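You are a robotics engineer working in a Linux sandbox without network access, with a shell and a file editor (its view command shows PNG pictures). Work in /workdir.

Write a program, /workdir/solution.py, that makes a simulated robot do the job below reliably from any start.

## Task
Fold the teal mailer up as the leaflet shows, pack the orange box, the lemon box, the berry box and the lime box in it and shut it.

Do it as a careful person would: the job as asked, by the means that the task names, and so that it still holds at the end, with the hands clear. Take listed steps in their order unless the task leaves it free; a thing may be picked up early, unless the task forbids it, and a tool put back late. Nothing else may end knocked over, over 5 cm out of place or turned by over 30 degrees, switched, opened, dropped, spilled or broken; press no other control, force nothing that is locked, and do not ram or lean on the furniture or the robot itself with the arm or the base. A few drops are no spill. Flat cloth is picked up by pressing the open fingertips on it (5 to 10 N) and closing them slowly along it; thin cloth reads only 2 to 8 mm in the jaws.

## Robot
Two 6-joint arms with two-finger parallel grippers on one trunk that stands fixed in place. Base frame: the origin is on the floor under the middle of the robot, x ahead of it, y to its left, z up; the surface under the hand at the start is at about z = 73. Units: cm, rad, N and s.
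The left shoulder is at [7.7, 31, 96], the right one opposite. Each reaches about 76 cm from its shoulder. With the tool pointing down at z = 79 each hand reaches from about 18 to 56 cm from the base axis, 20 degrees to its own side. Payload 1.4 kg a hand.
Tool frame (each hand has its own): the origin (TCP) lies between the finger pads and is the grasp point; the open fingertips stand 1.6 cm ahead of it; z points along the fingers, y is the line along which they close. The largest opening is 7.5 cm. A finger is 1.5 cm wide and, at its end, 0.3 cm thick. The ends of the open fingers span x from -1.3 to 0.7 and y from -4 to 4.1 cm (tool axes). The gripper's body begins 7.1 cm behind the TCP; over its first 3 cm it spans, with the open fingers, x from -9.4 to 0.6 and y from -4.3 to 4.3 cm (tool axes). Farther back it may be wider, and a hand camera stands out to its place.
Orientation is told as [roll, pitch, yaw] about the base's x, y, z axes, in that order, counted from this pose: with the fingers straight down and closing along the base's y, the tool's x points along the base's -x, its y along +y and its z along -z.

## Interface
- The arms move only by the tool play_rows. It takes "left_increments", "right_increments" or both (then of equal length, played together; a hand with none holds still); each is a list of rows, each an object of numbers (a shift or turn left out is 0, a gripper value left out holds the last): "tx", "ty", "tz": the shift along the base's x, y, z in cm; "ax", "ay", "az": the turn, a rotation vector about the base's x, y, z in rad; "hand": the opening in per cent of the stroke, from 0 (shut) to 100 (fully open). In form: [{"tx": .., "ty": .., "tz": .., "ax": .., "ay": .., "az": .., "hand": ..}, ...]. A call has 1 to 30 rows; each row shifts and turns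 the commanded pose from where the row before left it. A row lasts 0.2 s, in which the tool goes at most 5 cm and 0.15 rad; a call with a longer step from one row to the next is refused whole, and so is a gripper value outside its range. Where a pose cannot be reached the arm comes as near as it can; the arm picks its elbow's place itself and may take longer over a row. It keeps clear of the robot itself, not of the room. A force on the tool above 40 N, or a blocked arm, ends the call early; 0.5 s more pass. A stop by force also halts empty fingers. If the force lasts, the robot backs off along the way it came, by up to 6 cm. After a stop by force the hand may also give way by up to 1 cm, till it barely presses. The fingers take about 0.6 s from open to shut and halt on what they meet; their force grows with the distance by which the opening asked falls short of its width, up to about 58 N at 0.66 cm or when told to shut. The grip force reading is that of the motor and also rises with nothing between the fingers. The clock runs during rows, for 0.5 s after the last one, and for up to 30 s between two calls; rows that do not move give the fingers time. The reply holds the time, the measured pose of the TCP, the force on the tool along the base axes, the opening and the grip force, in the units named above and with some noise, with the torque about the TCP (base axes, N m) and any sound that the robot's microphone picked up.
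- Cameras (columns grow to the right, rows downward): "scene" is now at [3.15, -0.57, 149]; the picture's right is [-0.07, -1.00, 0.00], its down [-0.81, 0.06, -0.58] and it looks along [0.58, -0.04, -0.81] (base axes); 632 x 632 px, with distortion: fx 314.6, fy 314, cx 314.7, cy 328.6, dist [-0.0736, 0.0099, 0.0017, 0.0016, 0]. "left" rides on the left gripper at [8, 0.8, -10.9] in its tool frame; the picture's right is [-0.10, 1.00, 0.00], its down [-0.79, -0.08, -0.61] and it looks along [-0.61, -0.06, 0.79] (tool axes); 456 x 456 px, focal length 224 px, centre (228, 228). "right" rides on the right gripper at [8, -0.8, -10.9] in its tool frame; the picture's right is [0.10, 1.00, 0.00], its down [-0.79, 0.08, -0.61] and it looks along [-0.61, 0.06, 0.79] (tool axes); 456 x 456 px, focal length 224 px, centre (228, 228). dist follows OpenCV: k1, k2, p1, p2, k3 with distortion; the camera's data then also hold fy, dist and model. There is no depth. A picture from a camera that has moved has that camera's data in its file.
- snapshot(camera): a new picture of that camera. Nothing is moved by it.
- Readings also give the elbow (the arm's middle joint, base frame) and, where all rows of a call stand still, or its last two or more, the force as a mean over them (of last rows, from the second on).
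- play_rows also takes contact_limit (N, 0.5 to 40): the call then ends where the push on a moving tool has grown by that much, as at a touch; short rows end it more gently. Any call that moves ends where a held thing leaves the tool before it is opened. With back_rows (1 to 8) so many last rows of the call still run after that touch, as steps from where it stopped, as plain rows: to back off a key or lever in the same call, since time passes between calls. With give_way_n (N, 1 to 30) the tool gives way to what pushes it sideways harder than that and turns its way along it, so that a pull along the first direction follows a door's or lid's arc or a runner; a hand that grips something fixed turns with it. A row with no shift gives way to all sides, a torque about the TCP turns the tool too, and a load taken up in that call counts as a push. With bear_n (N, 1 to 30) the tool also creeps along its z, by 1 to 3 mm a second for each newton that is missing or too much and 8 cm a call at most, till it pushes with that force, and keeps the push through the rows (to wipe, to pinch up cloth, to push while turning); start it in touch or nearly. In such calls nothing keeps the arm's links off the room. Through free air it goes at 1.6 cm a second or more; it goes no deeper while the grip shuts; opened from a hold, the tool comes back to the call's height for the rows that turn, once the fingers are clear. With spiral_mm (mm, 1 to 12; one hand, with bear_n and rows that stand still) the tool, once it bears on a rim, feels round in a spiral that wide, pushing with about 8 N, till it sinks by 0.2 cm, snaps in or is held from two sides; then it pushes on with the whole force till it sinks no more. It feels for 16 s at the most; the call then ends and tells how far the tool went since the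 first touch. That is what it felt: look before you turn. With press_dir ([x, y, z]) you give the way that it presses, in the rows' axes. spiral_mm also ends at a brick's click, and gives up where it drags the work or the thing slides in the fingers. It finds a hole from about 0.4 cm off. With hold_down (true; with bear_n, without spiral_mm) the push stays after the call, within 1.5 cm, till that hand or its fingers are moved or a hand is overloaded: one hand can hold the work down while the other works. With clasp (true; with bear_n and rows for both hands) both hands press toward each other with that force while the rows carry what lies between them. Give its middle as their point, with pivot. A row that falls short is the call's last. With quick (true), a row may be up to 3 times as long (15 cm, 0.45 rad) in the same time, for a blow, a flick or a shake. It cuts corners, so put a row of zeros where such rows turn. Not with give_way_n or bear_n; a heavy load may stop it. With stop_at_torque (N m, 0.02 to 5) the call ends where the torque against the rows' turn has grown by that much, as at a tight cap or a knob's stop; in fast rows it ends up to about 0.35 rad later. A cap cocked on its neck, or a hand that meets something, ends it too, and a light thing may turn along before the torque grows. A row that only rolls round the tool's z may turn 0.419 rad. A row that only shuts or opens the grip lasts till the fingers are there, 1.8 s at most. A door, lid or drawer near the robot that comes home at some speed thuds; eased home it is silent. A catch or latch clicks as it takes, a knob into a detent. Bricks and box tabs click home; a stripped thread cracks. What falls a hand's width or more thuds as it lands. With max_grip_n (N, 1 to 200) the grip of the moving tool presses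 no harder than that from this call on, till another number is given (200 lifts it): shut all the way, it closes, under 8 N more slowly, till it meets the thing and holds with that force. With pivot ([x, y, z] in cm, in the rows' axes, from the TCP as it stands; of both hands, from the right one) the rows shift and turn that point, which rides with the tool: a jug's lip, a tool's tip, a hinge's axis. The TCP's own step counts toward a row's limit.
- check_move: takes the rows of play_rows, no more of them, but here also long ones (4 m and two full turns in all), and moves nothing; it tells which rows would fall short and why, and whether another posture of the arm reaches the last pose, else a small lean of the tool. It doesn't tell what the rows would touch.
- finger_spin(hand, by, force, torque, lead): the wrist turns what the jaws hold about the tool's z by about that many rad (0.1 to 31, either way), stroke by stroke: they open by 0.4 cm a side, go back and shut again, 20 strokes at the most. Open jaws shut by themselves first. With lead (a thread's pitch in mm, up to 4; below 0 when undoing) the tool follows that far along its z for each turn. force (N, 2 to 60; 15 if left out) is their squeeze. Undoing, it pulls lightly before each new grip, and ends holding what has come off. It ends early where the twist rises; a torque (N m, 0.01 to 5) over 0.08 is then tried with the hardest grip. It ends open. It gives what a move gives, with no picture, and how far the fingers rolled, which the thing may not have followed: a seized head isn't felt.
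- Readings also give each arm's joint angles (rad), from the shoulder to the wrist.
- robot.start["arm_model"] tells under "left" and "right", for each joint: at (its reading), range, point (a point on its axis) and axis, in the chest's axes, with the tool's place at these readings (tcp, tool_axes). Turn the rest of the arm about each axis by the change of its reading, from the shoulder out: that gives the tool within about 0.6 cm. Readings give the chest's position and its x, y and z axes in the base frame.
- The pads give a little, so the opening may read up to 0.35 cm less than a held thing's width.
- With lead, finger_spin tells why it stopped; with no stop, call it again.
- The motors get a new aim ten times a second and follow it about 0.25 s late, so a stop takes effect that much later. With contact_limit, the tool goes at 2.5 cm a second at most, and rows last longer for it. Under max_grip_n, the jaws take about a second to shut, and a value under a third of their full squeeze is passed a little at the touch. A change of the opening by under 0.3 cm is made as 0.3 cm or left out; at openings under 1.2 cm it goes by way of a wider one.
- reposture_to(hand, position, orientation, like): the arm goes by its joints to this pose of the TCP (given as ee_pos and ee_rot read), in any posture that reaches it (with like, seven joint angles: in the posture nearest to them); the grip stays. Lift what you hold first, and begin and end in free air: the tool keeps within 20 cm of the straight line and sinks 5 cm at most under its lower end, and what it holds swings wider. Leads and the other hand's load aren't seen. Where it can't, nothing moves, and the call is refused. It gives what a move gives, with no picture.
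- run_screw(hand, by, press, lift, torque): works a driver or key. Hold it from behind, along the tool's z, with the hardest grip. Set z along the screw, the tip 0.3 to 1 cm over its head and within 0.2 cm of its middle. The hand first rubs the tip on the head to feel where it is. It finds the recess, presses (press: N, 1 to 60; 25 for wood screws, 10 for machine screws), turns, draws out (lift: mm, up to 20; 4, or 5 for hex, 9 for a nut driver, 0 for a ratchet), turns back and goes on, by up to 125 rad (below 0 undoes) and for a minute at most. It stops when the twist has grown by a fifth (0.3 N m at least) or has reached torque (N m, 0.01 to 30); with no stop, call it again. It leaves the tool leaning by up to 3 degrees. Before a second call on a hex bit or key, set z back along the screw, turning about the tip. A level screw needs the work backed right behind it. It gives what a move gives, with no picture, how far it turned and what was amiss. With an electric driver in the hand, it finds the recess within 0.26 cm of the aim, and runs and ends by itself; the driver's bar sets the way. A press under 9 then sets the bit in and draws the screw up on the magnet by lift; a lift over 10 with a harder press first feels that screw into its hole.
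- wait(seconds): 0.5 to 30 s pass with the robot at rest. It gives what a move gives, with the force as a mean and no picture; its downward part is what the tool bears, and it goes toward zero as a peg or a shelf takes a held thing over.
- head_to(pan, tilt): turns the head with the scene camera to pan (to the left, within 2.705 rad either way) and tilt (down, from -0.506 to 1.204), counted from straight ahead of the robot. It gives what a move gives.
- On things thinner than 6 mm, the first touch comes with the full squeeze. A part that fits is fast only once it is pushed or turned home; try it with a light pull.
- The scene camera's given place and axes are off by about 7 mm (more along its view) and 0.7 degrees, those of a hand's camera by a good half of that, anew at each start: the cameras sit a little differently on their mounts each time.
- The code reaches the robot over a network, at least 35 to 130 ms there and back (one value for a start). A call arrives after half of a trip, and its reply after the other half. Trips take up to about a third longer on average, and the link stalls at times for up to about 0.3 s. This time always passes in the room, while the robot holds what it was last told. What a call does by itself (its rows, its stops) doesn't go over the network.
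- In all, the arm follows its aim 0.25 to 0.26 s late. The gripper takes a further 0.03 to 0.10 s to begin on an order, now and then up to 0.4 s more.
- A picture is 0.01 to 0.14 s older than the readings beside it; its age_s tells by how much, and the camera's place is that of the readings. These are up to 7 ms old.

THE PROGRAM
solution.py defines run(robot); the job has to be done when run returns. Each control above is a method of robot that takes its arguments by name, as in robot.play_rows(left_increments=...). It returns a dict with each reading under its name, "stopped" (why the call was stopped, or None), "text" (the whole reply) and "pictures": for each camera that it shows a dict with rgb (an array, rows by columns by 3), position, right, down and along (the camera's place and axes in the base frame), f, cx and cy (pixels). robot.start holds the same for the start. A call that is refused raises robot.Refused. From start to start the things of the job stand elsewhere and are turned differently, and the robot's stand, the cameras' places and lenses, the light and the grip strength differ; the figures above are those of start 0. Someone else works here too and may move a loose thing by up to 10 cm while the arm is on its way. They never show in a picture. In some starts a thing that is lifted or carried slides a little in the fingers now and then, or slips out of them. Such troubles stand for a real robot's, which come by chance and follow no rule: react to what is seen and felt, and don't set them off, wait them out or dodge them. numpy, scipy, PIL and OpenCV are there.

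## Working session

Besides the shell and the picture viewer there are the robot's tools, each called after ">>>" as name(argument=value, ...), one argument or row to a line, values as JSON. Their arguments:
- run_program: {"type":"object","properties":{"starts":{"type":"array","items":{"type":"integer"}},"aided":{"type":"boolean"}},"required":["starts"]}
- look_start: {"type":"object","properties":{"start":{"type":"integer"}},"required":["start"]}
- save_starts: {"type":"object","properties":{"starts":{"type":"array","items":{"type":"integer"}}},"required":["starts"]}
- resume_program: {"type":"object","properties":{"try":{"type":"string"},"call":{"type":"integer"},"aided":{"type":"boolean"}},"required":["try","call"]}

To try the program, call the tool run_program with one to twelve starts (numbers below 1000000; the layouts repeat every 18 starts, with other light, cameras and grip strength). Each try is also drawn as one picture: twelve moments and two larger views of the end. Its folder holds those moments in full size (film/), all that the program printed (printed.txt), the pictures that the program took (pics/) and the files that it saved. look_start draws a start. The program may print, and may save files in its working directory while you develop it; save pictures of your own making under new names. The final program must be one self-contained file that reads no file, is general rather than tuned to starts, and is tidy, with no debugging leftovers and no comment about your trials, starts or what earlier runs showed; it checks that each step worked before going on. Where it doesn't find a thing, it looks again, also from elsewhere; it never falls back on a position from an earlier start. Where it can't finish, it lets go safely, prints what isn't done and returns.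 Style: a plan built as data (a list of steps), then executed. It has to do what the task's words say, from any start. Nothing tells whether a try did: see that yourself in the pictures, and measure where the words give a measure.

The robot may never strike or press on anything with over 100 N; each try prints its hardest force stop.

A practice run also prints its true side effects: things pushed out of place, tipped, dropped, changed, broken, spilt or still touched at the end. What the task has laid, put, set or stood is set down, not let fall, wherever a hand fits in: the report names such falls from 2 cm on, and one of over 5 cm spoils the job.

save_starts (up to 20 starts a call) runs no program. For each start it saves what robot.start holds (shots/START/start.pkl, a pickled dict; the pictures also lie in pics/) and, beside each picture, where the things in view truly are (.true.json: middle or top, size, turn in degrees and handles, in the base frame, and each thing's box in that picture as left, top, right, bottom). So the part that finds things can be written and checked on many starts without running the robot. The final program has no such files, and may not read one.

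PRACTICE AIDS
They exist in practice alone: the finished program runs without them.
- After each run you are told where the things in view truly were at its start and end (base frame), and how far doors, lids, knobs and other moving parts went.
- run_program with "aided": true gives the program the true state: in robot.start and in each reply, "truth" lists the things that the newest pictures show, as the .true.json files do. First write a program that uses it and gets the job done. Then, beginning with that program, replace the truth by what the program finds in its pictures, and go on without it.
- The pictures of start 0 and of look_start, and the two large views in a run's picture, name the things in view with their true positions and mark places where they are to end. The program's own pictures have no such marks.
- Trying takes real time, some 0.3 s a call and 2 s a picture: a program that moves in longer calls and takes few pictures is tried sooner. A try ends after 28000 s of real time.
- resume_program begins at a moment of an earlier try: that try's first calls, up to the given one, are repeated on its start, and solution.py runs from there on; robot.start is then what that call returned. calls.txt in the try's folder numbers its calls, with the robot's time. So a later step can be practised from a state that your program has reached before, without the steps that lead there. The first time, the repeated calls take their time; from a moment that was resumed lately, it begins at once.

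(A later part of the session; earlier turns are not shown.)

```bash
cd /workdir; cat src/f_pack.py src/g_plan.py
```

```text
# ---------------------------------------------------------------- packing

PITCH = 37          # of a hand that sets a box into the mailer
CARRY = 2.8         # height at which a box travels over the table
HOVER = 6           # height from which a hand comes down on a box
BACK = 0.7          # a box is set this much toward the back wall, to leave room for the tuck flap
WING_ROOM = 5.6     # a packed box farther than this from the middle is in a wing's way

# For each box in turn: its place along the mailer, the place where it comes down, its tilt, and its drop,
# which keeps the finger clear of its neighbour.
BERTHS = [(-5.05, -4.6, -13, 0), (-1.8, 0.2, 0, 1.1), (1.4, 3.1, 0, 1.1), (4.85, 5.45, 13, 0.9)]


class Grip(namedtuple("Grip", "side pitch twist")):
    """A way to take a box; jaws that are twisted against it turn it as they shut."""

    def on(self, box):
        return box_grip(Box(box.bottom, box.axes @ about(UP, self.twist)), self.pitch)


def area(mailer, us, vs):
    return mailer.place([(us[0], vs[0], 0), (us[1], vs[0], 0), (us[1], vs[1], 0), (us[0], vs[1], 0)])


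class Packer(Folder):
    """Moves the boxes: out of the way while the mailer is folded, then into it."""

    def __init__(self, robot):
        super().__init__(robot)
        self.row, self.packed, self.carrying, self.failed = [], (), None, Counter()

    def busy_cells(self):
        """The part of the table that the mailer and the hands working on it still need."""
        flat, upright = self.table.places.values()
        mailer, polygons = self.mailer, [area(upright, (-25.5, 25.5), (-5, 6)), area(upright, (-19, 19), (-11, 11))]
        if mailer["right outer"] > 45:
            return self.table.cover([area(mailer, (-15, 15), (-20, 10))], 0)
        way = [mailer]
        if mailer["back"] < 45:
            polygons += [area(flat, (-21, 21), (-11, 25)), area(flat, (0, 25.5), (8, 26))]
            while offset(way[-1], flat) > 0.1:
                steps = np.array([next_stop(way[-1], flat)[key] - way[-1][key] for key in PLACE])
                way += [way[-1].moved(PLACE, steps * share) for share in (0.25, 0.5, 0.75, 1)]
        return self.table.cover(polygons, 0) | self.table.cover([o for stop in way for o in stop.outlines().values()], 2)

    def allows(self, grip, box):
        pose = grip.on(box)
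        return self.table.has_room(pose) and self.rig.arms[grip.side].reaches([pose, pose.shifted(HOVER * UP)])

    def grips(self, box, pitches=(PITCH,), twists=(0,)):
        """The grips by which a box can be taken, best first; one that has failed twice comes last."""
        sides = sorted(SIDES, key=lambda side: SIDES[side] * box.bottom[1])
        grips = (Grip(side, pitch, twist + half) for side, twist, pitch, half in itertools.product(sides, twists, pitches, (0, 180)))
        return (grip for grip in sorted(grips, key=lambda grip: self.failed[grip] // 2) if self.allows(grip, box))

    def in_the_way(self):
        busy = self.busy_cells()
        return [name for name, box in self.boxes.items() if name not in self.packed and (
            (self.table.cover([footprint(box, (-0.6, -0.6))], 0) & busy).any()
            or len(self.latched) == 2 and not any(self.grips(box)))]

    def parking_for(self, name):
        """A grip on a box and the pose that sets it on a free spot from which it can be packed later, or None."""
        box, middle = self.boxes[name], self.table.places["upright"]["y"]
        others = [footprint(other, (1, 2.5)) for key, other in self.boxes.items() if key != name and key not in self.packed]
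        free = self.table.top & ~self.busy_cells() & ~self.table.cover(others, 0)
        spots = [Box(np.array([x, middle + sign * u, TABLE_Z]), about(UP, 180))
                 for x in np.arange(34, 60, 2.0) for u in np.arange(22, 46, 1.0) for sign in (-1, 1)]
        spots = [spot for spot in spots if free[self.table.cover([footprint(spot, (0.7, 0.7))], 0)].all() and any(self.grips(spot))]
        spots.sort(key=lambda spot: abs(spot.bottom[0] - 38) + abs(spot.bottom[1]))
        grips = {}
        for grip in self.grips(box, (PITCH, 24, 12, 44, 0, -22), (0, 15, -15, 30, -30)):
            grips.setdefault((grip.side, grip.pitch), grip)
        for grip, spot, half in itertools.product(grips.values(), spots, (0, 180)):
            if SIDES[grip.side] * (spot.bottom[1] - middle) < 0 and self.allows(grip._replace(twist=half), spot):
                return grip, grip._replace(twist=half).on(spot)
        return None

    def find_boxes(self):
        """Find the boxes on the table; for those that do not show, look with the hands' cameras too."""
        self.rest(*SIDES)
        self.boxes = find_boxes(self.rig.look("scene"))
        for (x, y), side in itertools.product(((34, 26), (44, 12), (30, 38)), SIDES):
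            if all(name in self.boxes or name in self.packed for name in BOXES):
                return
            self.rig.move(side, Pose([x, -y * SIDES[side], 98], tool_axes(180, 15), pace=None))
            self.boxes = find_boxes(self.rig.look("scene")) | find_boxes(self.rig.look(side)) | self.boxes
            self.rest(side)

    def look_close(self, name, side, pose):
        """Find a box with a hand's camera, from above a pose at the box."""
        self.rig.move(side, self.lookout(side), pose.shifted(HOVER * UP, opening=STROKE, pace=None))
        view = self.rig.look(side)
        box, score = fit_lying(view, colour_maps(view), name, self.boxes[name], 1.6)
        if score < BOX_SHOWS:
            raise Trouble(f"the {name} box is not where it was")
        return box

    def draw_near(self, name):
        """Draw a box that no hand can grip toward the robot with a fingertip."""
        top = self.boxes[name].bottom + BOX[2] * UP
        side = "left" if top[1] > 0 else "right"
        shift = self.table.places["upright"].place([26 * SIDES[side], 1, BOX[2]]) - top
        way = np.outer(np.linspace(0, np.clip(np.linalg.norm(shift), 3, 9), 4), unit(shift))
        axes = self.rig.arms[side].easy_axes(top + way)
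        top = self.look_close(name, side, Pose(top, axes)).bottom + BOX[2] * UP
        self.stroke({side: (top + way, axes)}, 5)

    def take(self, name, grip):
        """Look at a box from close by, grip it and lift it."""
        rig, side = self.rig, grip.side
        self.failed[grip] += 1
        pose = grip.on(self.look_close(name, side, grip.on(self.boxes[name])))
        rig.move(side, pose.shifted(2.5 * UP, opening=5.6 + abs(wrap(grip.twist, 180)) / 17))
        rig.settle(side)
        rig.move(side, pose.shifted(0, pace=1.0))
        rig.settle(side)
        rig.move(side, *[pose.shifted(0, opening=0)] * 8, max_grip_n=15)
        self.carrying = side
        self.check_hold()
        rig.move(side, pose.shifted(CARRY * UP), holding=True)
        self.failed.clear()

    def check_hold(self):
        if abs(self.rig.arms[self.carrying].opening - BOX[1] + 0.1) > 0.4:
            self.carrying = None
            raise Trouble("the box is not in the jaws")

    def release(self, side, pose, opening, *way):
        self.rig.move(side, *[pose.shifted(0, opening=opening)] * 3, *way)
        self.carrying = None

    def park(self):
        """Move one of the boxes that are in the way."""
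        names = self.in_the_way()
        for name in names:
            found = self.parking_for(name)
            if found:
                return self.move_box(name, *found)
        return self.draw_near(names[0])

    def move_box(self, name, grip, put):
        rig, side = self.rig, grip.side
        self.take(name, grip)
        rig.move(side, *level_way(rig.arms[side], put.shifted(CARRY * UP)), holding=True)
        rig.settle(side)
        rig.move(side, put.shifted(0, -UP, pace=0.6), holding=True)
        self.release(side, put, 5, put.shifted(HOVER * UP))

    def hold_on(self, name, side, box):
        """How a box that should be in this place sits in the jaws: its bottom and axes in the tool's frame."""
        view, hand = self.rig.look(OTHER[side]), self.rig.arms[side].pose
        seen, score = fit_box(view, colour_maps(view), name, lambda x: Box(
            box.bottom + box.axes @ [x[0], 0, x[1]], box.axes @ about([0, 1, 0], x[2])), [1.5, 1, 15])
        box = seen if score > 0.18 else box
        return (box.bottom - hand.tip) @ hand.axes, hand.axes.T @ box.axes

    def pack(self, name):
        """Take a box, bring it down into the mailer beside the row of packed ones, and close the row up with it."""
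        rig, mailer, grip = self.rig, self.mailer, name in self.boxes and next(self.grips(self.boxes[name]), None)
        if not grip:
            raise Trouble(f"the {name} box does not show within reach")
        side, (u, entry, tilt, drop) = grip.side, BERTHS[len(self.row)]
        arm, sign, edge = rig.arms[side], SIDES[side], np.sign(tilt) * BOX[1] / 2
        held = Grip(side, PITCH, 0).on(Box(np.zeros(3), np.eye(3)))
        offset, attitude = -held.tip @ held.axes, held.axes.T

        def over(u, v, height, pace=2.0):
            axes = mailer.axes @ about([0, 1, 0], -tilt) @ about(UP, -90)
            bottom, hand = mailer.place([u - edge, v + 0.2, CARD + height]) + edge * axes[:, 1], axes @ attitude.T
            return Pose(bottom - hand @ offset, hand, pace=pace)

        self.take(name, grip)
        self.look_out(OTHER[side])
        rig.move(side, *level_way(arm, over(19 * sign, -1.5, CARRY)), over(14 * sign, -1.5, 6.4), over(entry, -1, 6.4, 3), holding=True)
        self.check_hold()
        mailer = refit_place(rig.look(side), mailer)
        offset, attitude = self.hold_on(name, side, Box(arm.pose.tip + arm.pose.axes @ offset, arm.pose.axes @ attitude))
        rig.move(side, over(entry, 0, 5.5), over(entry, 0, 2.4), holding=True)
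        rig.settle(side)
        rig.move(side, over(entry, 0, 1.1, 0.5), over(u, BACK, 1.1, 0.4), holding=True)
        rig.settle(side)
        rig.move(side, over(u, BACK, drop, 0.4), holding=True)
        self.release(side, over(u, BACK, drop), 3.7, over(u - tilt / 28, BACK, drop + 2.5, 1), over(u - tilt / 28, -2, drop + 7))

    def look_inside(self):
        """See how the boxes lie in the mailer; they have been packed in their order."""
        self.row = boxes_in(self.scene, self.mailer)[:len(BOXES)]
        self.packed = BOXES[:len(self.row)]

    def stray(self):
        """The packed box that leaves too little room for a wing or the next box, and where it belongs; or None."""
        if self.row and self.row[0] < -WING_ROOM:
            return self.row[0], BERTHS[0][0] + 0.2
        if self.row and self.row[-1] > (WING_ROOM if len(self.row) == len(BOXES) else BERTHS[len(self.row)][1] - BOX[1] - 0.4):
            return self.row[-1], BERTHS[len(self.row) - 1][0]
        return None

    def close_row(self):
        """Draw a packed box to its place with a fingertip on its top."""
        first, last = self.stray()
        side = "left" if first + last < 0 else "right"
        first, last = np.array([first, last + 0.3 * np.sign(last - first)]) * SIDES[side] + 0.7 * (abs(first) < 3.5)

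        def on_top(u, height=0, force=0, pace=2.0):
            stance = Stance(self.mailer, side, -90, PITCH, np.interp(u, (1, 4.5, 6), (32, 20, 8)), 180)
            return stance.at([u, 0.6, CARD + BOX[2] + height], -force * UP, 0, pace)

        with self.gripping(OTHER[side]):
            self.approach({side: [on_top(first, 1).backed(8), on_top(first, 1)]})
            self.rig.move(side, on_top(first, 0, 4, 0.4))
            self.rig.follow(side, [on_top(u, 0, 4, 0.4) for u in np.linspace(first, last, 4)[1:]])
            self.withdraw(side)


def offset(mailer, place):
    """How far a mailer is from a place, counting three degrees as a centimetre."""
    return max(abs(mailer["x"] - place["x"]), abs(mailer["y"] - place["y"]), abs(wrap(mailer["yaw"] - place["yaw"])) / 3)


def level_way(arm, last):
    """Poses on to one at about the same height, turning the way round that the arm's joints allow."""
    first, start, end = arm.goal, arm.wanted, arm.reach(last)
    poses = [arm.pose_at(start + share * (end - start)) for share in np.linspace(0, 1, 7)[1:]]
    for pose, share in zip(poses, np.linspace(0, 1, 7)[1:]):
        heading = [np.degrees(np.arctan2(p.axes[1, 1], p.axes[0, 1])) for p in (first, pose, last)]
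        ends = [Pose(p.tip, about(UP, heading[1] - yaw) @ p.axes) for p, yaw in ((first, heading[0]), (last, heading[2]))]
        level = ends[0].toward(ends[1], share)
        pose.tip, pose.axes, pose.pace = level.tip, level.axes, 3.0
    return poses


# ---------------------------------------------------------------- the plan

class Job(Packer):
    def let_go(self):
        """Set down what is carried, open the jaws and take the hands away."""
        rig = self.rig
        if self.carrying and rig.arms[self.carrying].opening > 1:
            rig.lower(self.carrying)
        for side in sorted(SIDES, key=lambda side: side == self.holder):
            if side in self.touching or rig.arms[side].pose.tip[2] < TABLE_Z + 12:
                rig.free(side)
        for side in SIDES:
            rig.aim_anew(side)
        self.touching.clear()
        self.carrying = self.holder = None


# action: a method of Job and its arguments; done: a test of the job and the number of tries made;
# expected: the crease angles that the action should leave, None if it leaves the mailer alone;
# needs: steps that must be done before each try; then: what to look at after each try, besides the mailer.
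Step = namedtuple("Step", "title action done expected needs tries then", defaults=(None, (), 4, ()))


def at_least(limits, ease):
    """A test that creases stand at these angles or beyond; it asks a little less after each further try."""
    return lambda job, tried: all(job.mailer[name] >= low - ease * max(tried - 1, 0) for name, low in limits.items())


def survey(count):
    return Step("survey the table", (Job.survey,), lambda job, _: len(job.sightings) >= count)


def slide(place, slack=1.3):
    def done(job, tried):
        return offset(job.mailer, job.table.places[place]) < slack + tried / 10 or job.packed and job.mailer["lid"] > 20

    return Step("slide the mailer to its place", (Job.slide, place), done, {}, (CLEAR,), 14)


def fold(title, action, limits, expected, needs=(), tries=4, ease=2):
    return Step(title, action, at_least(limits, ease), expected, needs, tries)


CLEAR = Step("move the boxes aside", (Job.park,), lambda job, _: not job.in_the_way(), {}, (), 12, (Job.find_boxes,))
ROW = Step("close up the packed boxes", (Job.close_row,), lambda job, tried: tried > 5 or not job.stray(), {}, (), 6, (Job.look_inside,))
WALLS = Step("set the walls upright", (Job.right_walls,),
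             lambda job, tried: job.latched or tried and at_least({"front": 80, "back": 79}, 2)(job, tried), {"front": 86, "back": 84})
EAR = Step("lift the right front ear's edge", (Job.lift_edge, ["right"], "right front ear", (EAR_U, -6.75), 0, 4.45, 8, 42),
           lambda job, _: "right front ear" in job.lifted or job.mailer["right front ear"] > 13, {"right front ear": 15},
           (slide("upright", 2),), 12)
LOWER = fold("lower the lid", (Job.lower_lid,), {"lid": 33}, {"lid": 38, "left wing": 88, "right wing": 88}, (slide("upright"),))


def ears(side, slack=0):
    names = [f"{side} {wall} ear" for wall in ("front", "back")]
    stand = at_least(dict.fromkeys(names, EAR_STANDS - slack), 2)
    return Step(f"fold the {side} ears in", (Job.crease_ears, side),
                lambda job, tried: job.mailer[f"{side} outer"] > 20 or stand(job, tried),
                dict.fromkeys(names, 88) | {"front": 85, "back": 85}, (slide("upright"),))


def side_wall(side):
    inner, rim, outer = (f"{side} {part}" for part in ("inner", "rim", "outer"))
    lift = Step(f"lift the {side} side's edge", (Job.lift_edge, [side], inner, (13.5 * SIDES[side], -0.3), 90 - 90 * SIDES[side], 5.08, 32, 39),
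                lambda job, _: inner in job.lifted or job.mailer[inner] + job.mailer[rim] + 2 * job.mailer[outer] > 11,
                {inner: 8, rim: 8}, (), 8)
    return Step(f"roll the {side} side over and latch it", (Job.latch_side, side),
                lambda job, _: side in job.latched,
                {outer: 90, rim: 90, inner: 90}, (slide("upright"), ears(side, 8), lift, WALLS), 5)


PLAN = [
    survey(1),
    slide("flat"),
    survey(2),
    CLEAR,
    fold("lift the right wing's edge", (Job.lift_edge, ["right", "left"], "right wing", (LID_U, 15.8), 0, 4.12),
         {"right wing": 15}, {"right wing": 18}, (slide("flat", 2),), 14, 0.4),
    fold("raise the back wall", (Job.raise_back,), {"back": 52}, {"back": 85, "lid": 0, "right wing": 18}, (slide("flat", 2),)),
    slide("upright"),
    fold("crease the back wall", (Job.crease_back,), {"back": 76}, {"back": 85, "lid": 0}, (slide("upright"),)),
    fold("raise the front wall", (Job.raise_front,), {"front": 25}, {"front": 52, "right front ear": 10}, (slide("upright"), EAR)),
    fold("crease the front wall", (Job.crease_front,), {"front": 82}, {"front": 85}, (slide("upright"),)),
    ears("right"),
    ears("left"),
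    Step("flatten the right wing", (Job.flatten_wing,), lambda job, _: job.mailer["right wing"] < 11, {"right wing": 3, "back": 84},
         (slide("upright"),)),
    side_wall("right"),
    side_wall("left"),
    *(Step(f"pack the {name} box", (Job.pack, name), lambda job, _, name=name: name in job.packed, {},
           (slide("upright"), ROW, CLEAR), 6, (Job.look_inside, Job.find_boxes)) for name in BOXES),
    ROW,
    *(fold(f"fold the {side} wing in", (Job.crease_wing, side), {f"{side} wing": 78}, {f"{side} wing": 88, "lid": 0},
           (slide("upright"),)) for side in SIDES),
    fold("crease the tuck flap", (Job.crease_tuck,), {"tuck": 60}, {"tuck": 72, "lid": -10}, (slide("upright"),)),
    LOWER,
    fold("lead the tuck flap in", (Job.tuck_in,), {"lid": 70, "tuck": 75}, {"lid": 91, "tuck": 88}, (LOWER,)),
    fold("press the lid shut", (Job.press_lid,), {"lid": 87}, {"lid": 91, "tuck": 88}, ease=1),
]


def carry_out(job, step):
    """Do a step, and what it needs, until it is seen to be done."""
    for attempt in itertools.count():
        if step.done(job, attempt):
            return
        if attempt == step.tries:
            raise Trouble(f"could not {step.title}")
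        for need in step.needs:
            carry_out(job, need)
        action, *arguments = step.action
        more = {}
        try:
            more = action(job, *arguments) or {}
        except (Trouble, job.rig.robot.Refused) as trouble:
            print(f"{step.title}: {trouble}")
            job.let_go()
        if step.expected is not None:
            job.see(step.expected | more)
        for look in step.then:
            look(job)


def run(robot):
    job = Job(robot)
    for number, step in enumerate(PLAN):
        try:
            carry_out(job, step)
        except Exception as trouble:
            print(f"Stopped: {trouble}. Not done: {'; '.join(step.title for step in PLAN[number:])}.")
            with suppress(Trouble, robot.Refused):
                job.let_go()
            break
    with suppress(Trouble, robot.Refused):
        job.rest(*SIDES)
```

```bash
cd /workdir; cat src/a_geom.py src/d_watch.py src/d_cal.py; sed -n 268,295p src/e_job.py
```

```text
import copy
import itertools
import re
from collections import Counter, namedtuple
from contextlib import contextmanager, suppress

import cv2
import numpy as np
from scipy.ndimage import map_coordinates
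from scipy.optimize import least_squares
from scipy.signal import find_peaks
from scipy.spatial import cKDTree
from scipy.spatial.transform import Rotation

SIDES = {"left": -1, "right": 1}        # sign of each hand's side along the mailer's length
TABLE_Z = 73.0
UP = np.array([0.0, 0.0, 1.0])


class Trouble(Exception):
    """A step could not be done."""


# ---------------------------------------------------------------- geometry

def turn(vector):
    return cv2.Rodrigues(np.asarray(vector, float))[0]


def turn_vector(matrix):
    return Rotation.from_matrix(matrix).as_rotvec()


def about(axis, degrees):
    return turn(np.asarray(axis, float) * np.radians(degrees))


def unit(vector):
    vector = np.asarray(vector, float)
    return vector / np.linalg.norm(vector, axis=-1, keepdims=True)


def wrap(degrees, period=360.0):
    return (degrees + period / 2) % period - period / 2


FINGERS_DOWN = np.diag([-1.0, 1.0, -1.0])


def read_rotation(angles):
    return Rotation.from_euler("xyz", angles).as_matrix() @ FINGERS_DOWN


# ---------------------------------------------------------------- the mailer
# Flat coordinates (cm): u along the floor's length, v toward the lid, w out of the inner face.

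CARD = 0.16
WALL = 5.0              # height of the walls
HALF_V = 4.89           # creases of the front and back wall
EAR_U = 8.05            # creases of the ears
SIDE_U = 8.28           # creases of the outer side walls
LID_U = 7.46            # creases of the lid's wings
LID = 9.58              # depth of the lid


def _panels():
    """name: (parent, point on the crease, crease axis, outline), parents first."""
    def both(half):
        return half + [(-u, v) for u, v in reversed(half)]

    notch = [(1.1 * np.cos(a), -9.9 + 1.05 * np.sin(a)) for a in np.radians([70, 35, 0])]
    panels = {
        "floor": (None, (0, 0), (1, 0), both([(SIDE_U, -HALF_V), (SIDE_U, HALF_V)])),
        "front": ("floor", (0, -HALF_V), (-1, 0), both(notch + [(EAR_U, -9.9), (EAR_U, -HALF_V)])),
        "back": ("floor", (0, HALF_V), (1, 0), both([(EAR_U, HALF_V), (EAR_U, 9.89)])),
        "lid": ("back", (0, 9.89), (1, 0), both([(LID_U, 9.89), (LID_U, 19.47)])),
        "tuck": ("lid", (0, 19.47), (1, 0),
                 both([(7.0, 19.47), (7.0, 22.0), (6.75, 22.95), (6.0, 23.7), (5.0, 23.95)])),
    }
    ear = [(EAR_U, 5.08), (12.15, 5.08), (12.5, 5.45), (12.5, 8.05), (10.2, 9.6), (EAR_U, 9.72)]
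    right = {
        "front ear": ("front", EAR_U, [(u, -v) for u, v in reversed(ear)]),
        "back ear": ("back", EAR_U, ear),
        "outer": ("floor", SIDE_U, [(SIDE_U, -4.9), (13.29, -4.9), (13.29, 4.9), (SIDE_U, 4.9)]),
        "rim": ("{} outer", 13.29, [(13.29, -4.65), (13.76, -4.65), (13.76, 4.65), (13.29, 4.65)]),
        "inner": ("{} rim", 13.76, [(13.76, -4.62), (18.58, -4.32), (18.58, 4.32), (13.76, 4.62)]),
        "wing": ("lid", LID_U, [(LID_U, 10.0), (8.7, 10.5), (9.7, 11.3), (10.7, 12.5),
                                (11.58, 14.1), (11.58, 17.6), (LID_U, 19.0)]),
    }
    for side, s in SIDES.items():
        for name, (parent, crease, outline) in right.items():
            outline = [(s * u, v) for u, v in outline][::s]
            panels[f"{side} {name}"] = (parent.format(side), (s * crease, 0), (0, -s), outline)
    return {name: (parent, np.r_[point, 0.0], np.r_[axis, 0.0], np.c_[outline, np.zeros(len(outline))])
            for name, (parent, point, axis, outline) in panels.items()}


PANELS = _panels()
PLACE = ("x", "y", "yaw")


class Mailer:
    """Where the mailer lies (x, y, yaw) and how far each crease is folded, all angles in degrees."""

    def __init__(self, values):
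        self.values = {name: 0.0 for name in PANELS if name != "floor"} | values

    def __getitem__(self, key):
        return self.values[key]

    def but(self, changes):
        return Mailer(self.values | changes)

    def moved(self, keys, steps):
        return self.but({key: self[key] + step for key, step in zip(keys, steps)})

    @property
    def axes(self):
        return about(UP, self["yaw"])

    @property
    def origin(self):
        return np.array([self["x"], self["y"], TABLE_Z])

    def place(self, point):
        """From the mailer's axes (u, v, height over the table) to the base frame."""
        return np.asarray(point, float) @ self.axes.T + self.origin

    def local(self, point):
        return (np.asarray(point, float) - self.origin) @ self.axes

    def frames(self):
        """For each panel, the rotation and shift that take its flat coordinates to the base frame."""
        frames = {"floor": (self.axes, self.origin + UP * CARD / 2)}
        for name, (parent, point, axis, _) in PANELS.items():
            if parent:
                rot, shift = frames[parent]
                fold = about(axis, self[name])
                frames[name] = (rot @ fold, shift + rot @ (point - fold @ point))
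        return frames

    def outlines(self):
        return {name: PANELS[name][3] @ rot.T + shift for name, (rot, shift) in self.frames().items()}


# ---------------------------------------------------------------- arm kinematics

JOINTS = [0, 1, 3, 4, 5, 6]


class Chain:
    """The six joints of one arm."""

    def __init__(self, start, side):
        model = start["arm_model"][side]
        chest = np.array(start["chest position"], float)
        self.zero = np.array(model["at"])[JOINTS]
        self.limits = np.array(model["range"])[JOINTS]
        self.points = np.array(model["point"])[JOINTS] + chest
        self.axes = unit(np.array(model["axis"])[JOINTS])
        self.tcp = np.array(model["tcp"]) + chest
        self.tool = Rotation.from_matrix(np.array(model["tool_axes"]).T).as_matrix()

    def adjusted(self, offsets, shift, tilt):
        """This chain with offsets in its joints, and with its shoulder shifted and tilted."""
        chain, rot, shoulder = copy.copy(self), turn(np.r_[tilt, 0.0]), self.points[0]
        chain.zero, chain.axes, chain.tool = self.zero - offsets, self.axes @ rot.T, rot @ self.tool
        chain.points, chain.tcp = ((p - shoulder) @ rot.T + shoulder + shift for p in (self.points, self.tcp))
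        return chain

    def links(self, q):
        """The TCP, the tool's axes, and a point and the direction of each joint's axis."""
        rot, shift, points, axes = np.eye(3), np.zeros(3), [], []
        for point, axis, angle in zip(self.points, self.axes, q - self.zero):
            points.append(rot @ point + shift)
            axes.append(rot @ axis)
            step = turn(axis * angle)
            shift = shift + rot @ (point - step @ point)
            rot = rot @ step
        return rot @ self.tcp + shift, rot @ self.tool, np.array(points), np.array(axes)

    def pose(self, q):
        return self.links(q)[:2]

    def solve(self, position, rotation, q, lever=20.0):
        """Joint angles near q for a pose, and by how much (cm) they miss it."""
        for _ in range(60):
            tcp, tool, points, axes = self.links(q)
            miss = np.r_[position - tcp, lever * cv2.Rodrigues(rotation @ tool.T)[0].ravel()]
            if np.linalg.norm(miss) < 0.005:
                break
            jac = np.vstack([np.cross(axes, tcp - points).T, lever * axes.T])
            step = np.linalg.solve(jac.T @ jac + 0.5 * np.eye(6), jac.T @ miss)
            q = q + step * min(1.0, 0.4 / np.abs(step).max())
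        return q, np.linalg.norm(miss)


# ---------------------------------------------------------------- keeping track of things

CENTRE = np.array([0.0, 6.0, 0.15])     # middle of the flat blank's upper face
SURVEY = [((0, 0, 17), (-90, 0, 0, 0)), ((10, 0, 12), (30, 20, 0, 0)), ((6, -2, 11), (-120, 0, 25, 180))]
FREE_GRIP = 30


def stands(mailer, side):
    """Whether a side wall stays up by itself, which it does only with its tabs in their slots."""
    return mailer[f"{side} outer"] > 76


class Watcher:
    """Knows where the mailer, the boxes and the table are, and where the hands wait."""

    def __init__(self, robot):
        self.rig = Rig(robot)
        self.mailer = self.table = self.scene = self.holder = self.latching = None
        self.boxes, self.sightings = {}, []
        self.touching, self.lifted, self.rubbed, self.clicked, self.latched = set(), set(), set(), set(), set()

    def wait_at(self, poses):
        arms = self.rig.arms
        paths = {side: [pose] for side, pose in poses.items()
                 if arms[side].goal.rows_to(pose, 1) > 1 or arms[side].opening < STROKE - 0.5}
        if paths:
            self.rig.move_both(paths, max_grip_n=FREE_GRIP)
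        for side in poses:
            if not arms[side].aim_known:
                self.rig.aim_anew(side)

    def rest(self, *sides):
        """Take hands out of the scene camera's view of the table."""
        self.wait_at({side: Pose([27, -41 * SIDES[side], 99], tool_axes(-135 * SIDES[side]), opening=STROKE, pace=None)
                      for side in sides})

    def lookout(self, side):
        """The pose from which a hand's camera sees the mailer end on."""
        return Stance(self.table.places["upright"], side, -15, 35).at([20, -3, 16], opening=STROKE, pace=None)

    def look_out(self, *sides):
        self.wait_at({side: self.lookout(side) for side in sides})

    def survey(self):
        """Look at the flat blank from all round, and calibrate the arms and cameras on it."""
        rig = self.rig
        self.rest(*SIDES)
        for pan in (0, 0.3, -0.3):
            rig.take(rig.robot.head_to(pan=pan, tilt=1.0))
            self.scene = rig.look("scene")
            self.mailer, share = find_blank(self.scene)
            if share > 0.5:
                break
        else:
            raise Trouble("the flat mailer does not show")
        x, y, _ = self.mailer.place(CENTRE)
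        middle, views = Mailer({"x": np.clip(x - 6, 35, 41), "y": np.clip(y, -8, 8), "yaw": -90}), [self.scene]
        for side, arm in rig.arms.items():
            poses = [Stance(middle, side, *stance).at(point, opening=STROKE, pace=None) for point, stance in SURVEY]
            for pose in poses + ([self.lookout(side)] if self.table else []):
                if arm.solve(pose) is not None:
                    rig.move(side, pose)
                    views.append(rig.look(side))
            self.rest(side)
        self.confirm()
        self.mailer, _ = calibrate(rig, self.sightings + [[self.mailer, *views]])
        self.sightings.append([self.mailer, *views])
        self.boxes = find_boxes(self.scene)
        self.table = self.table or Table(self.scene, self.mailer, self.boxes)

    def confirm(self):
        """Make sure that the mailer still lies where it was last seen."""
        teal = cv2.erode(np.uint8(self.scene.cyan > TEAL), np.ones((3, 3))) & self.scene.cover(self.mailer)
        if (teal & (self.rig.look("scene").yellow > WOOD)).sum() > 0.05 * teal.sum():
            raise Trouble("the mailer has moved")

    def see(self, expected):
        """Find the mailer anew, knowing which creases have been worked on and what they should have come to."""
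        self.look_out(*SIDES)
        views = [self.rig.look(camera) for camera in ("scene", *SIDES)]
        fixed = [f"{side} {part}" for side in self.latched for part in ("outer", "rim", "inner", "front ear", "back ear")]
        fixed += ["front", "back"] * (len(self.latched) == 2)
        self.scene, self.mailer = views[0], fit_mailer(views, self.mailer, expected, dict.fromkeys(fixed, 90.0))
        standing = {side for side in SIDES if stands(self.mailer, side)}
        self.mailer = self.mailer.but({f"{side} {part}": 90.0 for side in standing for part in ("rim", "inner")})
        if self.rig.clicks and self.latching:
            self.clicked.add(self.latching)
        self.latched, self.rig.clicks = standing & self.clicked, 0


FINGERTIPS = np.array([[0.5, -4.03, 1.6], [0.5, 4.03, 1.6]])      # open, tool frame


def fingertip_misses(views):
    """Where the open fingertips show in one hand's pictures, as a function of its camera's mount error."""
    view = copy.copy(views[0])
    bright = np.max([other.smooth.max(2) for other in views], 0)
    position, axes = view.position, view.axes = view.told
    found = []
    for tip in FINGERTIPS:
        column, row = view.project(tip).astype(int)
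        patch = cv2.resize(bright[row - 20:row + 40, column - 30:column + 30], None, fx=4, fy=4)
        dark = np.percentile(patch, 3)
        mask = patch < dark + 0.4 * (np.percentile(patch[:120], 50) - dark)
        _, labels, stats, _ = cv2.connectedComponentsWithStats(mask.astype(np.uint8))
        rows, columns = np.nonzero(labels == 1 + stats[1:, cv2.CC_STAT_AREA].argmax())
        top = np.array([columns[rows < rows.min() + 8].mean(), rows.min()])
        found.append((top + 0.5) / 4 - 0.5 + [column - 30, row - 20])

    def misses(mount):
        view.position, view.axes = position + mount[:3], turn(mount[3:]) @ axes
        return (view.project(FINGERTIPS) - found).ravel()

    return misses


def calibrate(rig, sightings):
    """Fit the arms' and cameras' errors to pictures of the flat blank; gives the blank's last place.

    Each sighting is a list of the blank's rough place and the views of it there.
    """
    arms, views = list(rig.arms.values()), [view for _, *views in sightings for view in views]
    tips = [fingertip_misses([view for view in views if view.camera == arm.side]) for arm in arms]
    per_arm = np.r_[[0.02] * 6, 0.8, 0.5, 0.4, 0.012, 0.012, [0.3] * 3, [0.006] * 3]
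    spreads = np.r_[[0.6] * 3, [0.01] * 3, per_arm, per_arm, [3.0, 3.0, 5.0] * len(sightings)]

    def unpack(x):
        rig.errors = x[:40]
        for arm, errors in zip(arms, x[6:40].reshape(2, -1)):
            arm.true, arm.mount = arm.chain.adjusted(errors[:6], errors[6:9], errors[9:11]), errors[11:]
        for view in views:
            rig.place_camera(view)
        return [moved for (mailer, *seen), shift in zip(sightings, x[40:].reshape(-1, 3))
                for moved in [mailer.moved(PLACE, shift)] * len(seen)]

    def fingertips(_):
        return np.concatenate([4 * soften(misses(arm.mount), 1.5) for arm, misses in zip(arms, tips)])

    reaches = [8, 4, 2.5, 2] if rig.errors.any() else [24, 14, 8, 4, 2.5, 2]
    x, misses = fit_outline(views, unpack, np.r_[rig.errors, np.zeros(len(spreads) - 40)], spreads, reaches, fingertips)
    return unpack(x)[-1], misses
        for room, pitch, side in itertools.product((1.2, 0.6, 0), range(least, 40, 4), sides):
            arm, poses = rig.arms[side], [pose(roll, GAP, 0, lift=lift) for roll, lift in ((0, 0), (0, 6), (15, 4), (30, 0))]
            if poses[0].room > room and arm.reaches(poses, 0.2):
                break
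        else:
            raise Trouble("no hand reaches the edge")
        self.rest(OTHER[side])
        self.approach({side: [pose(0, GAP, 0, opening=STROKE, lift=6), pose(0, GAP, 0, lift=0.7)]}, max_grip_n=9)
        rig.move(side, pose(0, GAP, 2, 0.5, pace=0.3), pose(0, GAP, press / 2, 0.3), pose(0, GAP, press, 0.3))
        rig.move(side, *[pose(0, gap, press, 0.3, gap - 2.8)] * 7)
        for angles in np.array_split(np.arange(first + 3, target + 1, 3.0), 3):
            path = []
            for angle in angles:
                roll = rate * (angle - first)
                gap = behind * np.cos(np.radians(roll)) + length * np.cos(np.radians(angle - roll))
                path.append(pose(roll, gap, min(press + roll, 21), 0, gap - 2.8))
            rig.move(side, *path, holding=True)
            if arm.opening < gap - 2.2:
                break
        rig.wait(4)
        if arm.opening > gap - 2.2:
            self.lifted.add(panel)
        roll = min(roll, rate * max(stays(target) - first, 0))
        rig.move(side, pose(roll, gap, press), pose(roll, GAP, 6, 0, STROKE), pose(roll, GAP, 3), pose(roll, GAP, 0, lift=0.5),
                 pose(roll, GAP, 0, lift=4), pose(0, GAP, 0, lift=6))
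        self.touching.clear()

    def sweep(self, side, panel, keys, stiffness, dwell, entry, mailer=None, gap=0):
```

```bash
cd /workdir; cat src/c_robot.py
```

```text
# ---------------------------------------------------------------- the arms

TIP = np.array([0.0, 0.0, 1.6])                 # end of the shut fingers, tool frame
STROKE = 7.5
STIFFNESS = np.array([80.0, 70.0, 80.0, 10.0, 10.0, 10.0])              # N m / rad
FRICTION = np.array([0.004, 0.014, 0.0125, 0.009, 0.007, 0.0065])       # rad that a joint trails by
BACKLASH = np.array([0.0025, 0.001, 0.001, 0.001, 0.0017, 0.0015])      # rad that a link trails its motor by
SAG = np.array([0.0, -0.005, 0.003, 0.003, 0.0, 0.0])
BODY = np.array([14.8, 85.0])                                           # the robot's body ends at this x and z
BALLS = np.array([(x, side * y, z, radius) for side in (-1, 1) for x, y, z, radius in (
    (9.1, 1, -13.8, 2.8), (-8.5, 5.2, -7.5, 3), (-1.7, 2.7, -6, 5.6), (-4.4, 0, -16, 6))])       # a hand, from its fingertip
LEAST_ELBOW = 0.35                                                      # rad; a straighter arm is too soft
LANDING = 1.0                                                           # height from which fingers sink slowly
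MIDDLE = np.array([0.6, 0.6, 1.6, 0.9, 1.57, 0.0])                      # a posture to start searches from


class Pose:
    """Where the fingertip is to be, the tool's axes, and the force (N) and torque (N cm) it is to exert there.

    pace is the way (cm) per row on the straight line to this pose; with None the joints swing straight there.
    """

    def __init__(self, tip, axes, force=(0, 0, 0), opening=None, pace=2.0):
        self.tip, self.axes, self.opening, self.pace = np.array(tip, float), axes, opening, pace
        self.force = np.r_[force, np.zeros(6 - len(force))]

    def shifted(self, shift, force=(0, 0, 0), opening=None, pace=2.0):
        return Pose(self.tip + shift, self.axes, force, opening, pace)

    @property
    def room(self):
        """How much nearer to the robot's body the hand may come."""
        beyond = np.maximum((self.tip + BALLS[:, :3] @ self.axes.T)[:, ::2] - BODY, 0)
        return (np.linalg.norm(beyond, axis=1) - BALLS[:, 3]).min() - 1.8

    def backed(self, way):
        """This pose drawn back along the fingers, as far as the robot's body allows."""
        shift = -way * self.axes[:, 2]
        shift[0] = max(shift[0], min(-self.room, 0))
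        return self.shifted(shift, opening=self.opening)

    def swung(self):
        return self.shifted(0, opening=self.opening, pace=None)

    def toward(self, other, share):
        axes = turn(share * turn_vector(other.axes @ self.axes.T)) @ self.axes
        return Pose(self.tip + share * (other.tip - self.tip), axes,
                    self.force + share * (other.force - self.force), other.opening)

    def rows_to(self, other, pace):
        """How many rows the way to another pose takes."""
        angle = np.linalg.norm(turn_vector(other.axes @ self.axes.T))
        return max(np.linalg.norm(other.tip - self.tip) / pace, angle / min(0.13, 0.04 + 0.045 * pace),
                   np.linalg.norm(other.force[:3] - self.force[:3]) / 8)


class Arm:
    """One arm: its calibration, its readings and what it was last told."""

    def __init__(self, start, side):
        self.side, self.chain = side, Chain(start, side)
        self.true, self.mount, self.limits = self.chain, np.zeros(6), self.chain.limits.copy()
        self.limits[2, 0] = LEAST_ELBOW
        self.read(start)
        self.rest_here()
        self.aim, self.aim_known = self.told, True

    def read(self, reply):
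        self.joints = np.array(reply[f"{self.side}_joint angles"], float)[JOINTS]
        self.opening = reply[f"{self.side}_opening"]
        self.told = (np.array(reply[f"{self.side}_ee_pos"], float), read_rotation(reply[f"{self.side}_ee_rot"]))

    def rest_here(self):
        """Give up the arm's goal for its present place."""
        self.wanted, self.lead, self.trim = self.joints.copy(), np.zeros(6), np.zeros(6)
        self.force = np.zeros(6)

    def pose_at(self, joints):
        tcp, axes = self.true.pose(joints)
        return Pose(tcp + axes @ TIP, axes)

    @property
    def pose(self):
        return self.pose_at(self.joints)

    @property
    def goal(self):
        return self.pose_at(self.wanted).shifted(0, self.force)

    def solve(self, pose, near=None, margin=0.03):
        """The joint readings for a pose, or None where it is out of reach."""
        q, miss = self.true.solve(pose.tip - pose.axes @ TIP, pose.axes, MIDDLE if near is None else near)
        low, high = self.limits.T
        return q if miss < 0.05 and (q > low + margin).all() and (q < high - margin).all() else None

    def reaches(self, poses, margin=0.1):
        return all(pose.room > 0 and self.solve(pose, margin=margin) is not None for pose in poses)

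    def easy_axes(self, points):
        """The most upright axes, the camera toward the shoulder, in which the fingertip gets to all the points."""
        away = np.mean(points, 0) - self.chain.points[0]
        yaw = np.degrees(np.arctan2(-away[1], -away[0]))
        for pitch in (0, 10, 20, 30, 38, 45, 52):
            axes = tool_axes(yaw, pitch)
            if self.reaches((Pose(point, axes) for point in points), 0.2):
                break
        return axes

    def tip_jacobian(self, joints):
        tcp, tool, points, axes = self.true.links(joints)
        return np.c_[np.cross(axes, tcp + tool @ TIP - points), axes].T

    @property
    def bend(self):
        """By how much the joints give way to the force that the arm is to exert."""
        return self.tip_jacobian(self.wanted).T @ self.force / 100 / STIFFNESS

    def shares(self, first, last):
        """How far each row goes along a straight way; rows are short where the fingers come down on the table."""
        count = 1 + int(first.rows_to(last, last.pace))
        high, low = (pose.tip[2] - TABLE_Z - abs(pose.axes[2, 1]) * self.opening / 2 for pose in (first, last))
        if low > LANDING or high - low < 0.45 * count:
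            return np.arange(1, count + 1) / count
        split = max(high - LANDING, 0) / (high - low)
        return np.r_[np.linspace(0, split, 1 + int(np.ceil(split * count)))[1:],
                     np.linspace(split, 1, 2 + int((1 - split) * (high - low) / 0.4))[1:]]

    def track(self, poses):
        """(joints, force, opening) for each row of the way through the poses."""
        rows, last, joints = [], self.goal, self.wanted
        for pose in poses:
            if pose.pace is None:
                first, joints = joints, self.reach(pose)
                way = [self.pose_at(first + k / 8 * (joints - first)) for k in range(9)]
                count = 1 + int(8 * max(a.rows_to(b, 4.0) for a, b in zip(way, way[1:])))
                rows += [(first + k / count * (joints - first), pose.force, pose.opening) for k in range(1, count + 1)]
            else:
                for share in self.shares(last, pose):
                    between = last.toward(pose, share)
                    joints = self.reach(between, joints)
                    rows.append((joints, between.force, between.opening))
            last = pose
        return rows

    def reach(self, pose, near=None):
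        """The joint readings for a pose; at the end of a joint's range the hand leans a little instead."""
        def misses(joints):
            reached = self.pose_at(joints)
            return np.r_[reached.tip - pose.tip, 2 * turn_vector(reached.axes @ pose.axes.T)]

        joints = self.solve(pose, near)
        if joints is None:
            low, high = self.limits.T + [[0.03], [-0.03]]
            guess, _ = self.true.solve(pose.tip - pose.axes @ TIP, pose.axes, MIDDLE if near is None else near)
            joints = least_squares(misses, np.clip(guess, low, high), bounds=(low, high), max_nfev=12).x
            if np.linalg.norm(misses(joints)) > 0.45:
                raise Trouble(f"the {self.side} hand cannot reach {pose.tip.round(1)}")
        return joints

    def advance(self, joints, force):
        """Move the aim so that the joints come to these angles against friction and a force; gives the step."""
        self.lead = np.clip(self.lead + 3 * (joints - self.wanted), -FRICTION, FRICTION)
        self.wanted, self.force = joints, force
        low, high = self.chain.limits.T
        aim = self.chain.pose(np.clip(joints + self.lead + self.trim + self.bend - SAG, low + 0.01, high - 0.01))
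        return self.aim_at(aim)

    def guess_aim(self):
        """Where the robot aims after a stop: at the arm's place, less what a push has sprung back by since."""
        sprung = 0.55 * np.clip(self.bend, -FRICTION, FRICTION)
        self.aim, self.aim_known = self.chain.pose(self.joints + sprung), False

    def aim_at(self, aim):
        step = np.r_[aim[0] - self.aim[0], turn_vector(aim[1] @ self.aim[1].T)]
        self.aim = aim
        return step


def increments(step, parts, opening=None):
    """The rows that make a step (shift and turn) in equal parts."""
    row = dict(zip(("tx", "ty", "tz", "ax", "ay", "az"), map(float, step / parts)))
    return [row if opening is None else row | {"hand": float(np.clip(100 * opening / STROKE, 0, 100))}] * parts


def row_at(rows, share):
    """The row of (joints, force, opening) at a share of the way through a track."""
    place = max(share * len(rows) - 1, 0)
    (joints, force, _), after = rows[int(place)], rows[min(int(np.ceil(place)), len(rows) - 1)]
    return joints + place % 1 * (after[0] - joints), force + place % 1 * (after[1] - force), after[2]


class Rig:
    """The robot: moves the calibrated arms and takes pictures."""

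    def __init__(self, robot):
        self.robot = robot
        self.arms = {side: Arm(robot.start, side) for side in SIDES}
        self.errors = np.zeros(40)          # of the scene camera and of both arms, as calibrated
        self.reply, self.clicks = robot.start, 0

    def take(self, reply):
        self.reply = reply
        self.clicks += "click" in str(reply.get("heard"))
        for arm in self.arms.values():
            arm.read(reply)

    def play(self, tracks, holding=False, **options):
        """Play rows of (joints, force, opening), for one arm or for both at once.

        The rows go on after a stop that is only due to an empty grip, and once after a jolt to the resting hand.
        """
        count, jolts = max(len(rows) for rows in tracks.values()), 0
        waiting = [{side: row_at(rows, (k + 1) / count) for side, rows in tracks.items()} for k in range(count)]
        while waiting:
            played, done = {side: [] for side in tracks}, []
            for number, rows in enumerate(waiting):
                if len(done) > 24:
                    break
                steps = {side: self.arms[side].advance(*row[:2]) for side, row in rows.items()}
                parts = 1 + int(max(max(np.linalg.norm(s[:3]) / 4.9, np.linalg.norm(s[3:]) / 0.148)
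                                    for s in steps.values()))
                done += [number + 1] * parts
                for side, step in steps.items():
                    played[side] += increments(step, parts, rows[side][2])
            self.take(self.robot.play_rows(**{f"{side}_increments": rows for side, rows in played.items()}, **options))
            stop = self.reply["stopped"]
            if stop:
                self.recover(tracks)
                jolt = not any(f"({side} hand)" in stop for side in tracks) and "force" in stop
                jolts += jolt
                if jolts > 1 if jolt else holding or "left the tool" not in stop:
                    for side in tracks:
                        self.arms[side].rest_here()
                    raise Trouble(f"a move was cut short: {stop}")
                waiting = waiting[done[int(re.search(r"row (\d+)", stop).group(1)) - 1] - 1:]
            elif "out of reach" in self.reply["text"]:
                raise Trouble("a pose was out of reach")
            else:
                waiting = waiting[done[-1]:]

    def recover(self, moving):
        """A stop leaves both arms aiming at where they are: have one that stood still take up its push again."""
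        for arm in self.arms.values():
            arm.guess_aim()
        for side, arm in self.arms.items():
            if side not in moving and arm.force.any():
                self.play({side: [(arm.wanted, arm.force * share, None) for share in (0.5, 1)]})

    def move(self, side, *poses, **options):
        self.move_both({side: poses}, **options)

    def wait(self, seconds):
        self.take(self.robot.wait(seconds=seconds))

    def move_both(self, paths, **options):
        for side, poses in paths.items():
            if poses[0].pace is None:
                self.arms[side].trim = np.zeros(6)
        self.play({side: self.arms[side].track(poses) for side, poses in paths.items()}, **options)

    def move_together(self, stages):
        """Move hands through lists of poses, stage by stage, so that they begin and end each stage at once."""
        for paths in zip(*stages.values()):
            self.move_both(dict(zip(stages, paths)))

    def settle(self, *sides, within=0.12, tries=3):
        """Take out what the free hands still miss their goals by."""
        for _ in range(tries):
            arms = [self.arms[side] for side in sides]
            arms = [arm for arm in arms if np.linalg.norm(arm.pose.tip - arm.goal.tip) > within]
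            if not arms:
                return
            for arm in arms:
                miss = arm.wanted - arm.joints
                moving = np.abs(miss) > 0.0015
                arm.trim = np.clip(np.where(moving, arm.trim + miss * 0.8, arm.trim), -2 * FRICTION, 2 * FRICTION)
                arm.lead = np.where(moving & (miss * arm.lead < 0), 0.6 * FRICTION * np.sign(miss), arm.lead)
            self.play({arm.side: [(arm.wanted, arm.force, None)] for arm in arms})

    def follow(self, side, poses):
        """Lead a hand through poses under a load, making up for each miss by force; gives the force added last."""
        extra = np.zeros(3)
        for pose in poses:
            pose.force[:3] += extra
            self.move(side, pose)
            extra = np.clip(extra + 1.3 * (pose.tip - self.arms[side].pose.tip), -3, 3)
        return extra

    def lower(self, side):
        """Let a hand down till it touches something."""
        way = self.arms[side].pose.tip[2] - TABLE_Z - 1.2
        self.take(self.robot.play_rows(**{f"{side}_increments": [{"tz": -way / 12}] * 12}, contact_limit=6))
        self.recover(SIDES)

    def free(self, side):
        """Ease off, open the jaws a little and draw a hand back from wherever it is."""
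        arm = self.arms[side]
        rows = increments(arm.aim_at(arm.told), 8, arm.opening + 2) + increments(arm.pose.backed(8).tip - arm.pose.tip + 2 * UP, 5)
        self.take(self.robot.play_rows(**{f"{side}_increments": rows}))
        arm.rest_here()
        arm.guess_aim()
        if self.reply["stopped"]:
            self.recover([side])

    def aim_anew(self, side):
        """Have the robot take a free hand's place for its aim."""
        arm = self.arms[side]
        arm.rest_here()
        arm.aim, arm.aim_known = arm.told, True
        self.take(self.robot.reposture_to(hand=side, position=list(self.reply[f"{side}_ee_pos"]), like=list(
            self.reply[f"{side}_joint angles"]), orientation=list(self.reply[f"{side}_ee_rot"])))

    def look(self, camera):
        reply = self.robot.snapshot(camera=camera)
        self.clicks += "click" in str(reply.get("heard"))
        view = View(camera, reply["pictures"][camera])
        if camera in self.arms:
            view.ride_on(self.arms[camera])
        self.place_camera(view)
        return view

    def place_camera(self, view):
        """Put a view's camera where the calibration has it."""
        position, axes = view.told
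        if view.camera in self.arms:
            arm = self.arms[view.camera]
            tcp, tool = arm.true.pose(view.joints)
            view.position, view.axes = tcp + tool @ (position + arm.mount[:3]), tool @ turn(arm.mount[3:]) @ axes
        else:
            view.position, view.axes = position + self.errors[:3], turn(self.errors[3:6]) @ axes


def tool_axes(yaw, pitch=0.0, lean=0.0, toward=0.0):
    """Fingers down with the camera on the side `yaw`, that side dipped by `pitch`, then leaned to point `toward`."""
    side = about(UP, toward) @ [1.0, 0.0, 0.0]
    return about(np.cross(side, UP), lean) @ about(UP, yaw) @ about([0, 1, 0], pitch) @ np.diag([1.0, -1.0, -1.0])


class Stance:
    """A way to hold a hand at the mailer. Places and angles are written for the right hand, mirrored for the left."""

    def __init__(self, mailer, side, yaw=0.0, pitch=0.0, lean=0.0, toward=90.0):
        sign, axes = SIDES[side], tool_axes(yaw, pitch, lean, toward)
        self.origin, self.frame = mailer.origin, mailer.axes * [sign, 1, 1]
        self.axes = self.frame @ axes * [1, sign, 1]
        self.corner = 0.55 * np.clip(pitch / 10, -1, 1) * self.axes[:, 0]      # the fingertip's lower corner
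        self.across = -self.frame @ axes[:, 1]

    def at(self, point, force=(0, 0, 0), opening=None, pace=2.0, finger=0.0):
        """The pose with the fingertip, or a finger that far along the jaws' line, at a point (u, v, height)."""
        lever, force = self.corner + finger * self.across, self.frame @ np.asarray(force, float)
        return Pose(self.origin + self.frame @ np.asarray(point, float) - lever, self.axes,
                    np.r_[force, np.cross(lever, force)], opening, pace)
```

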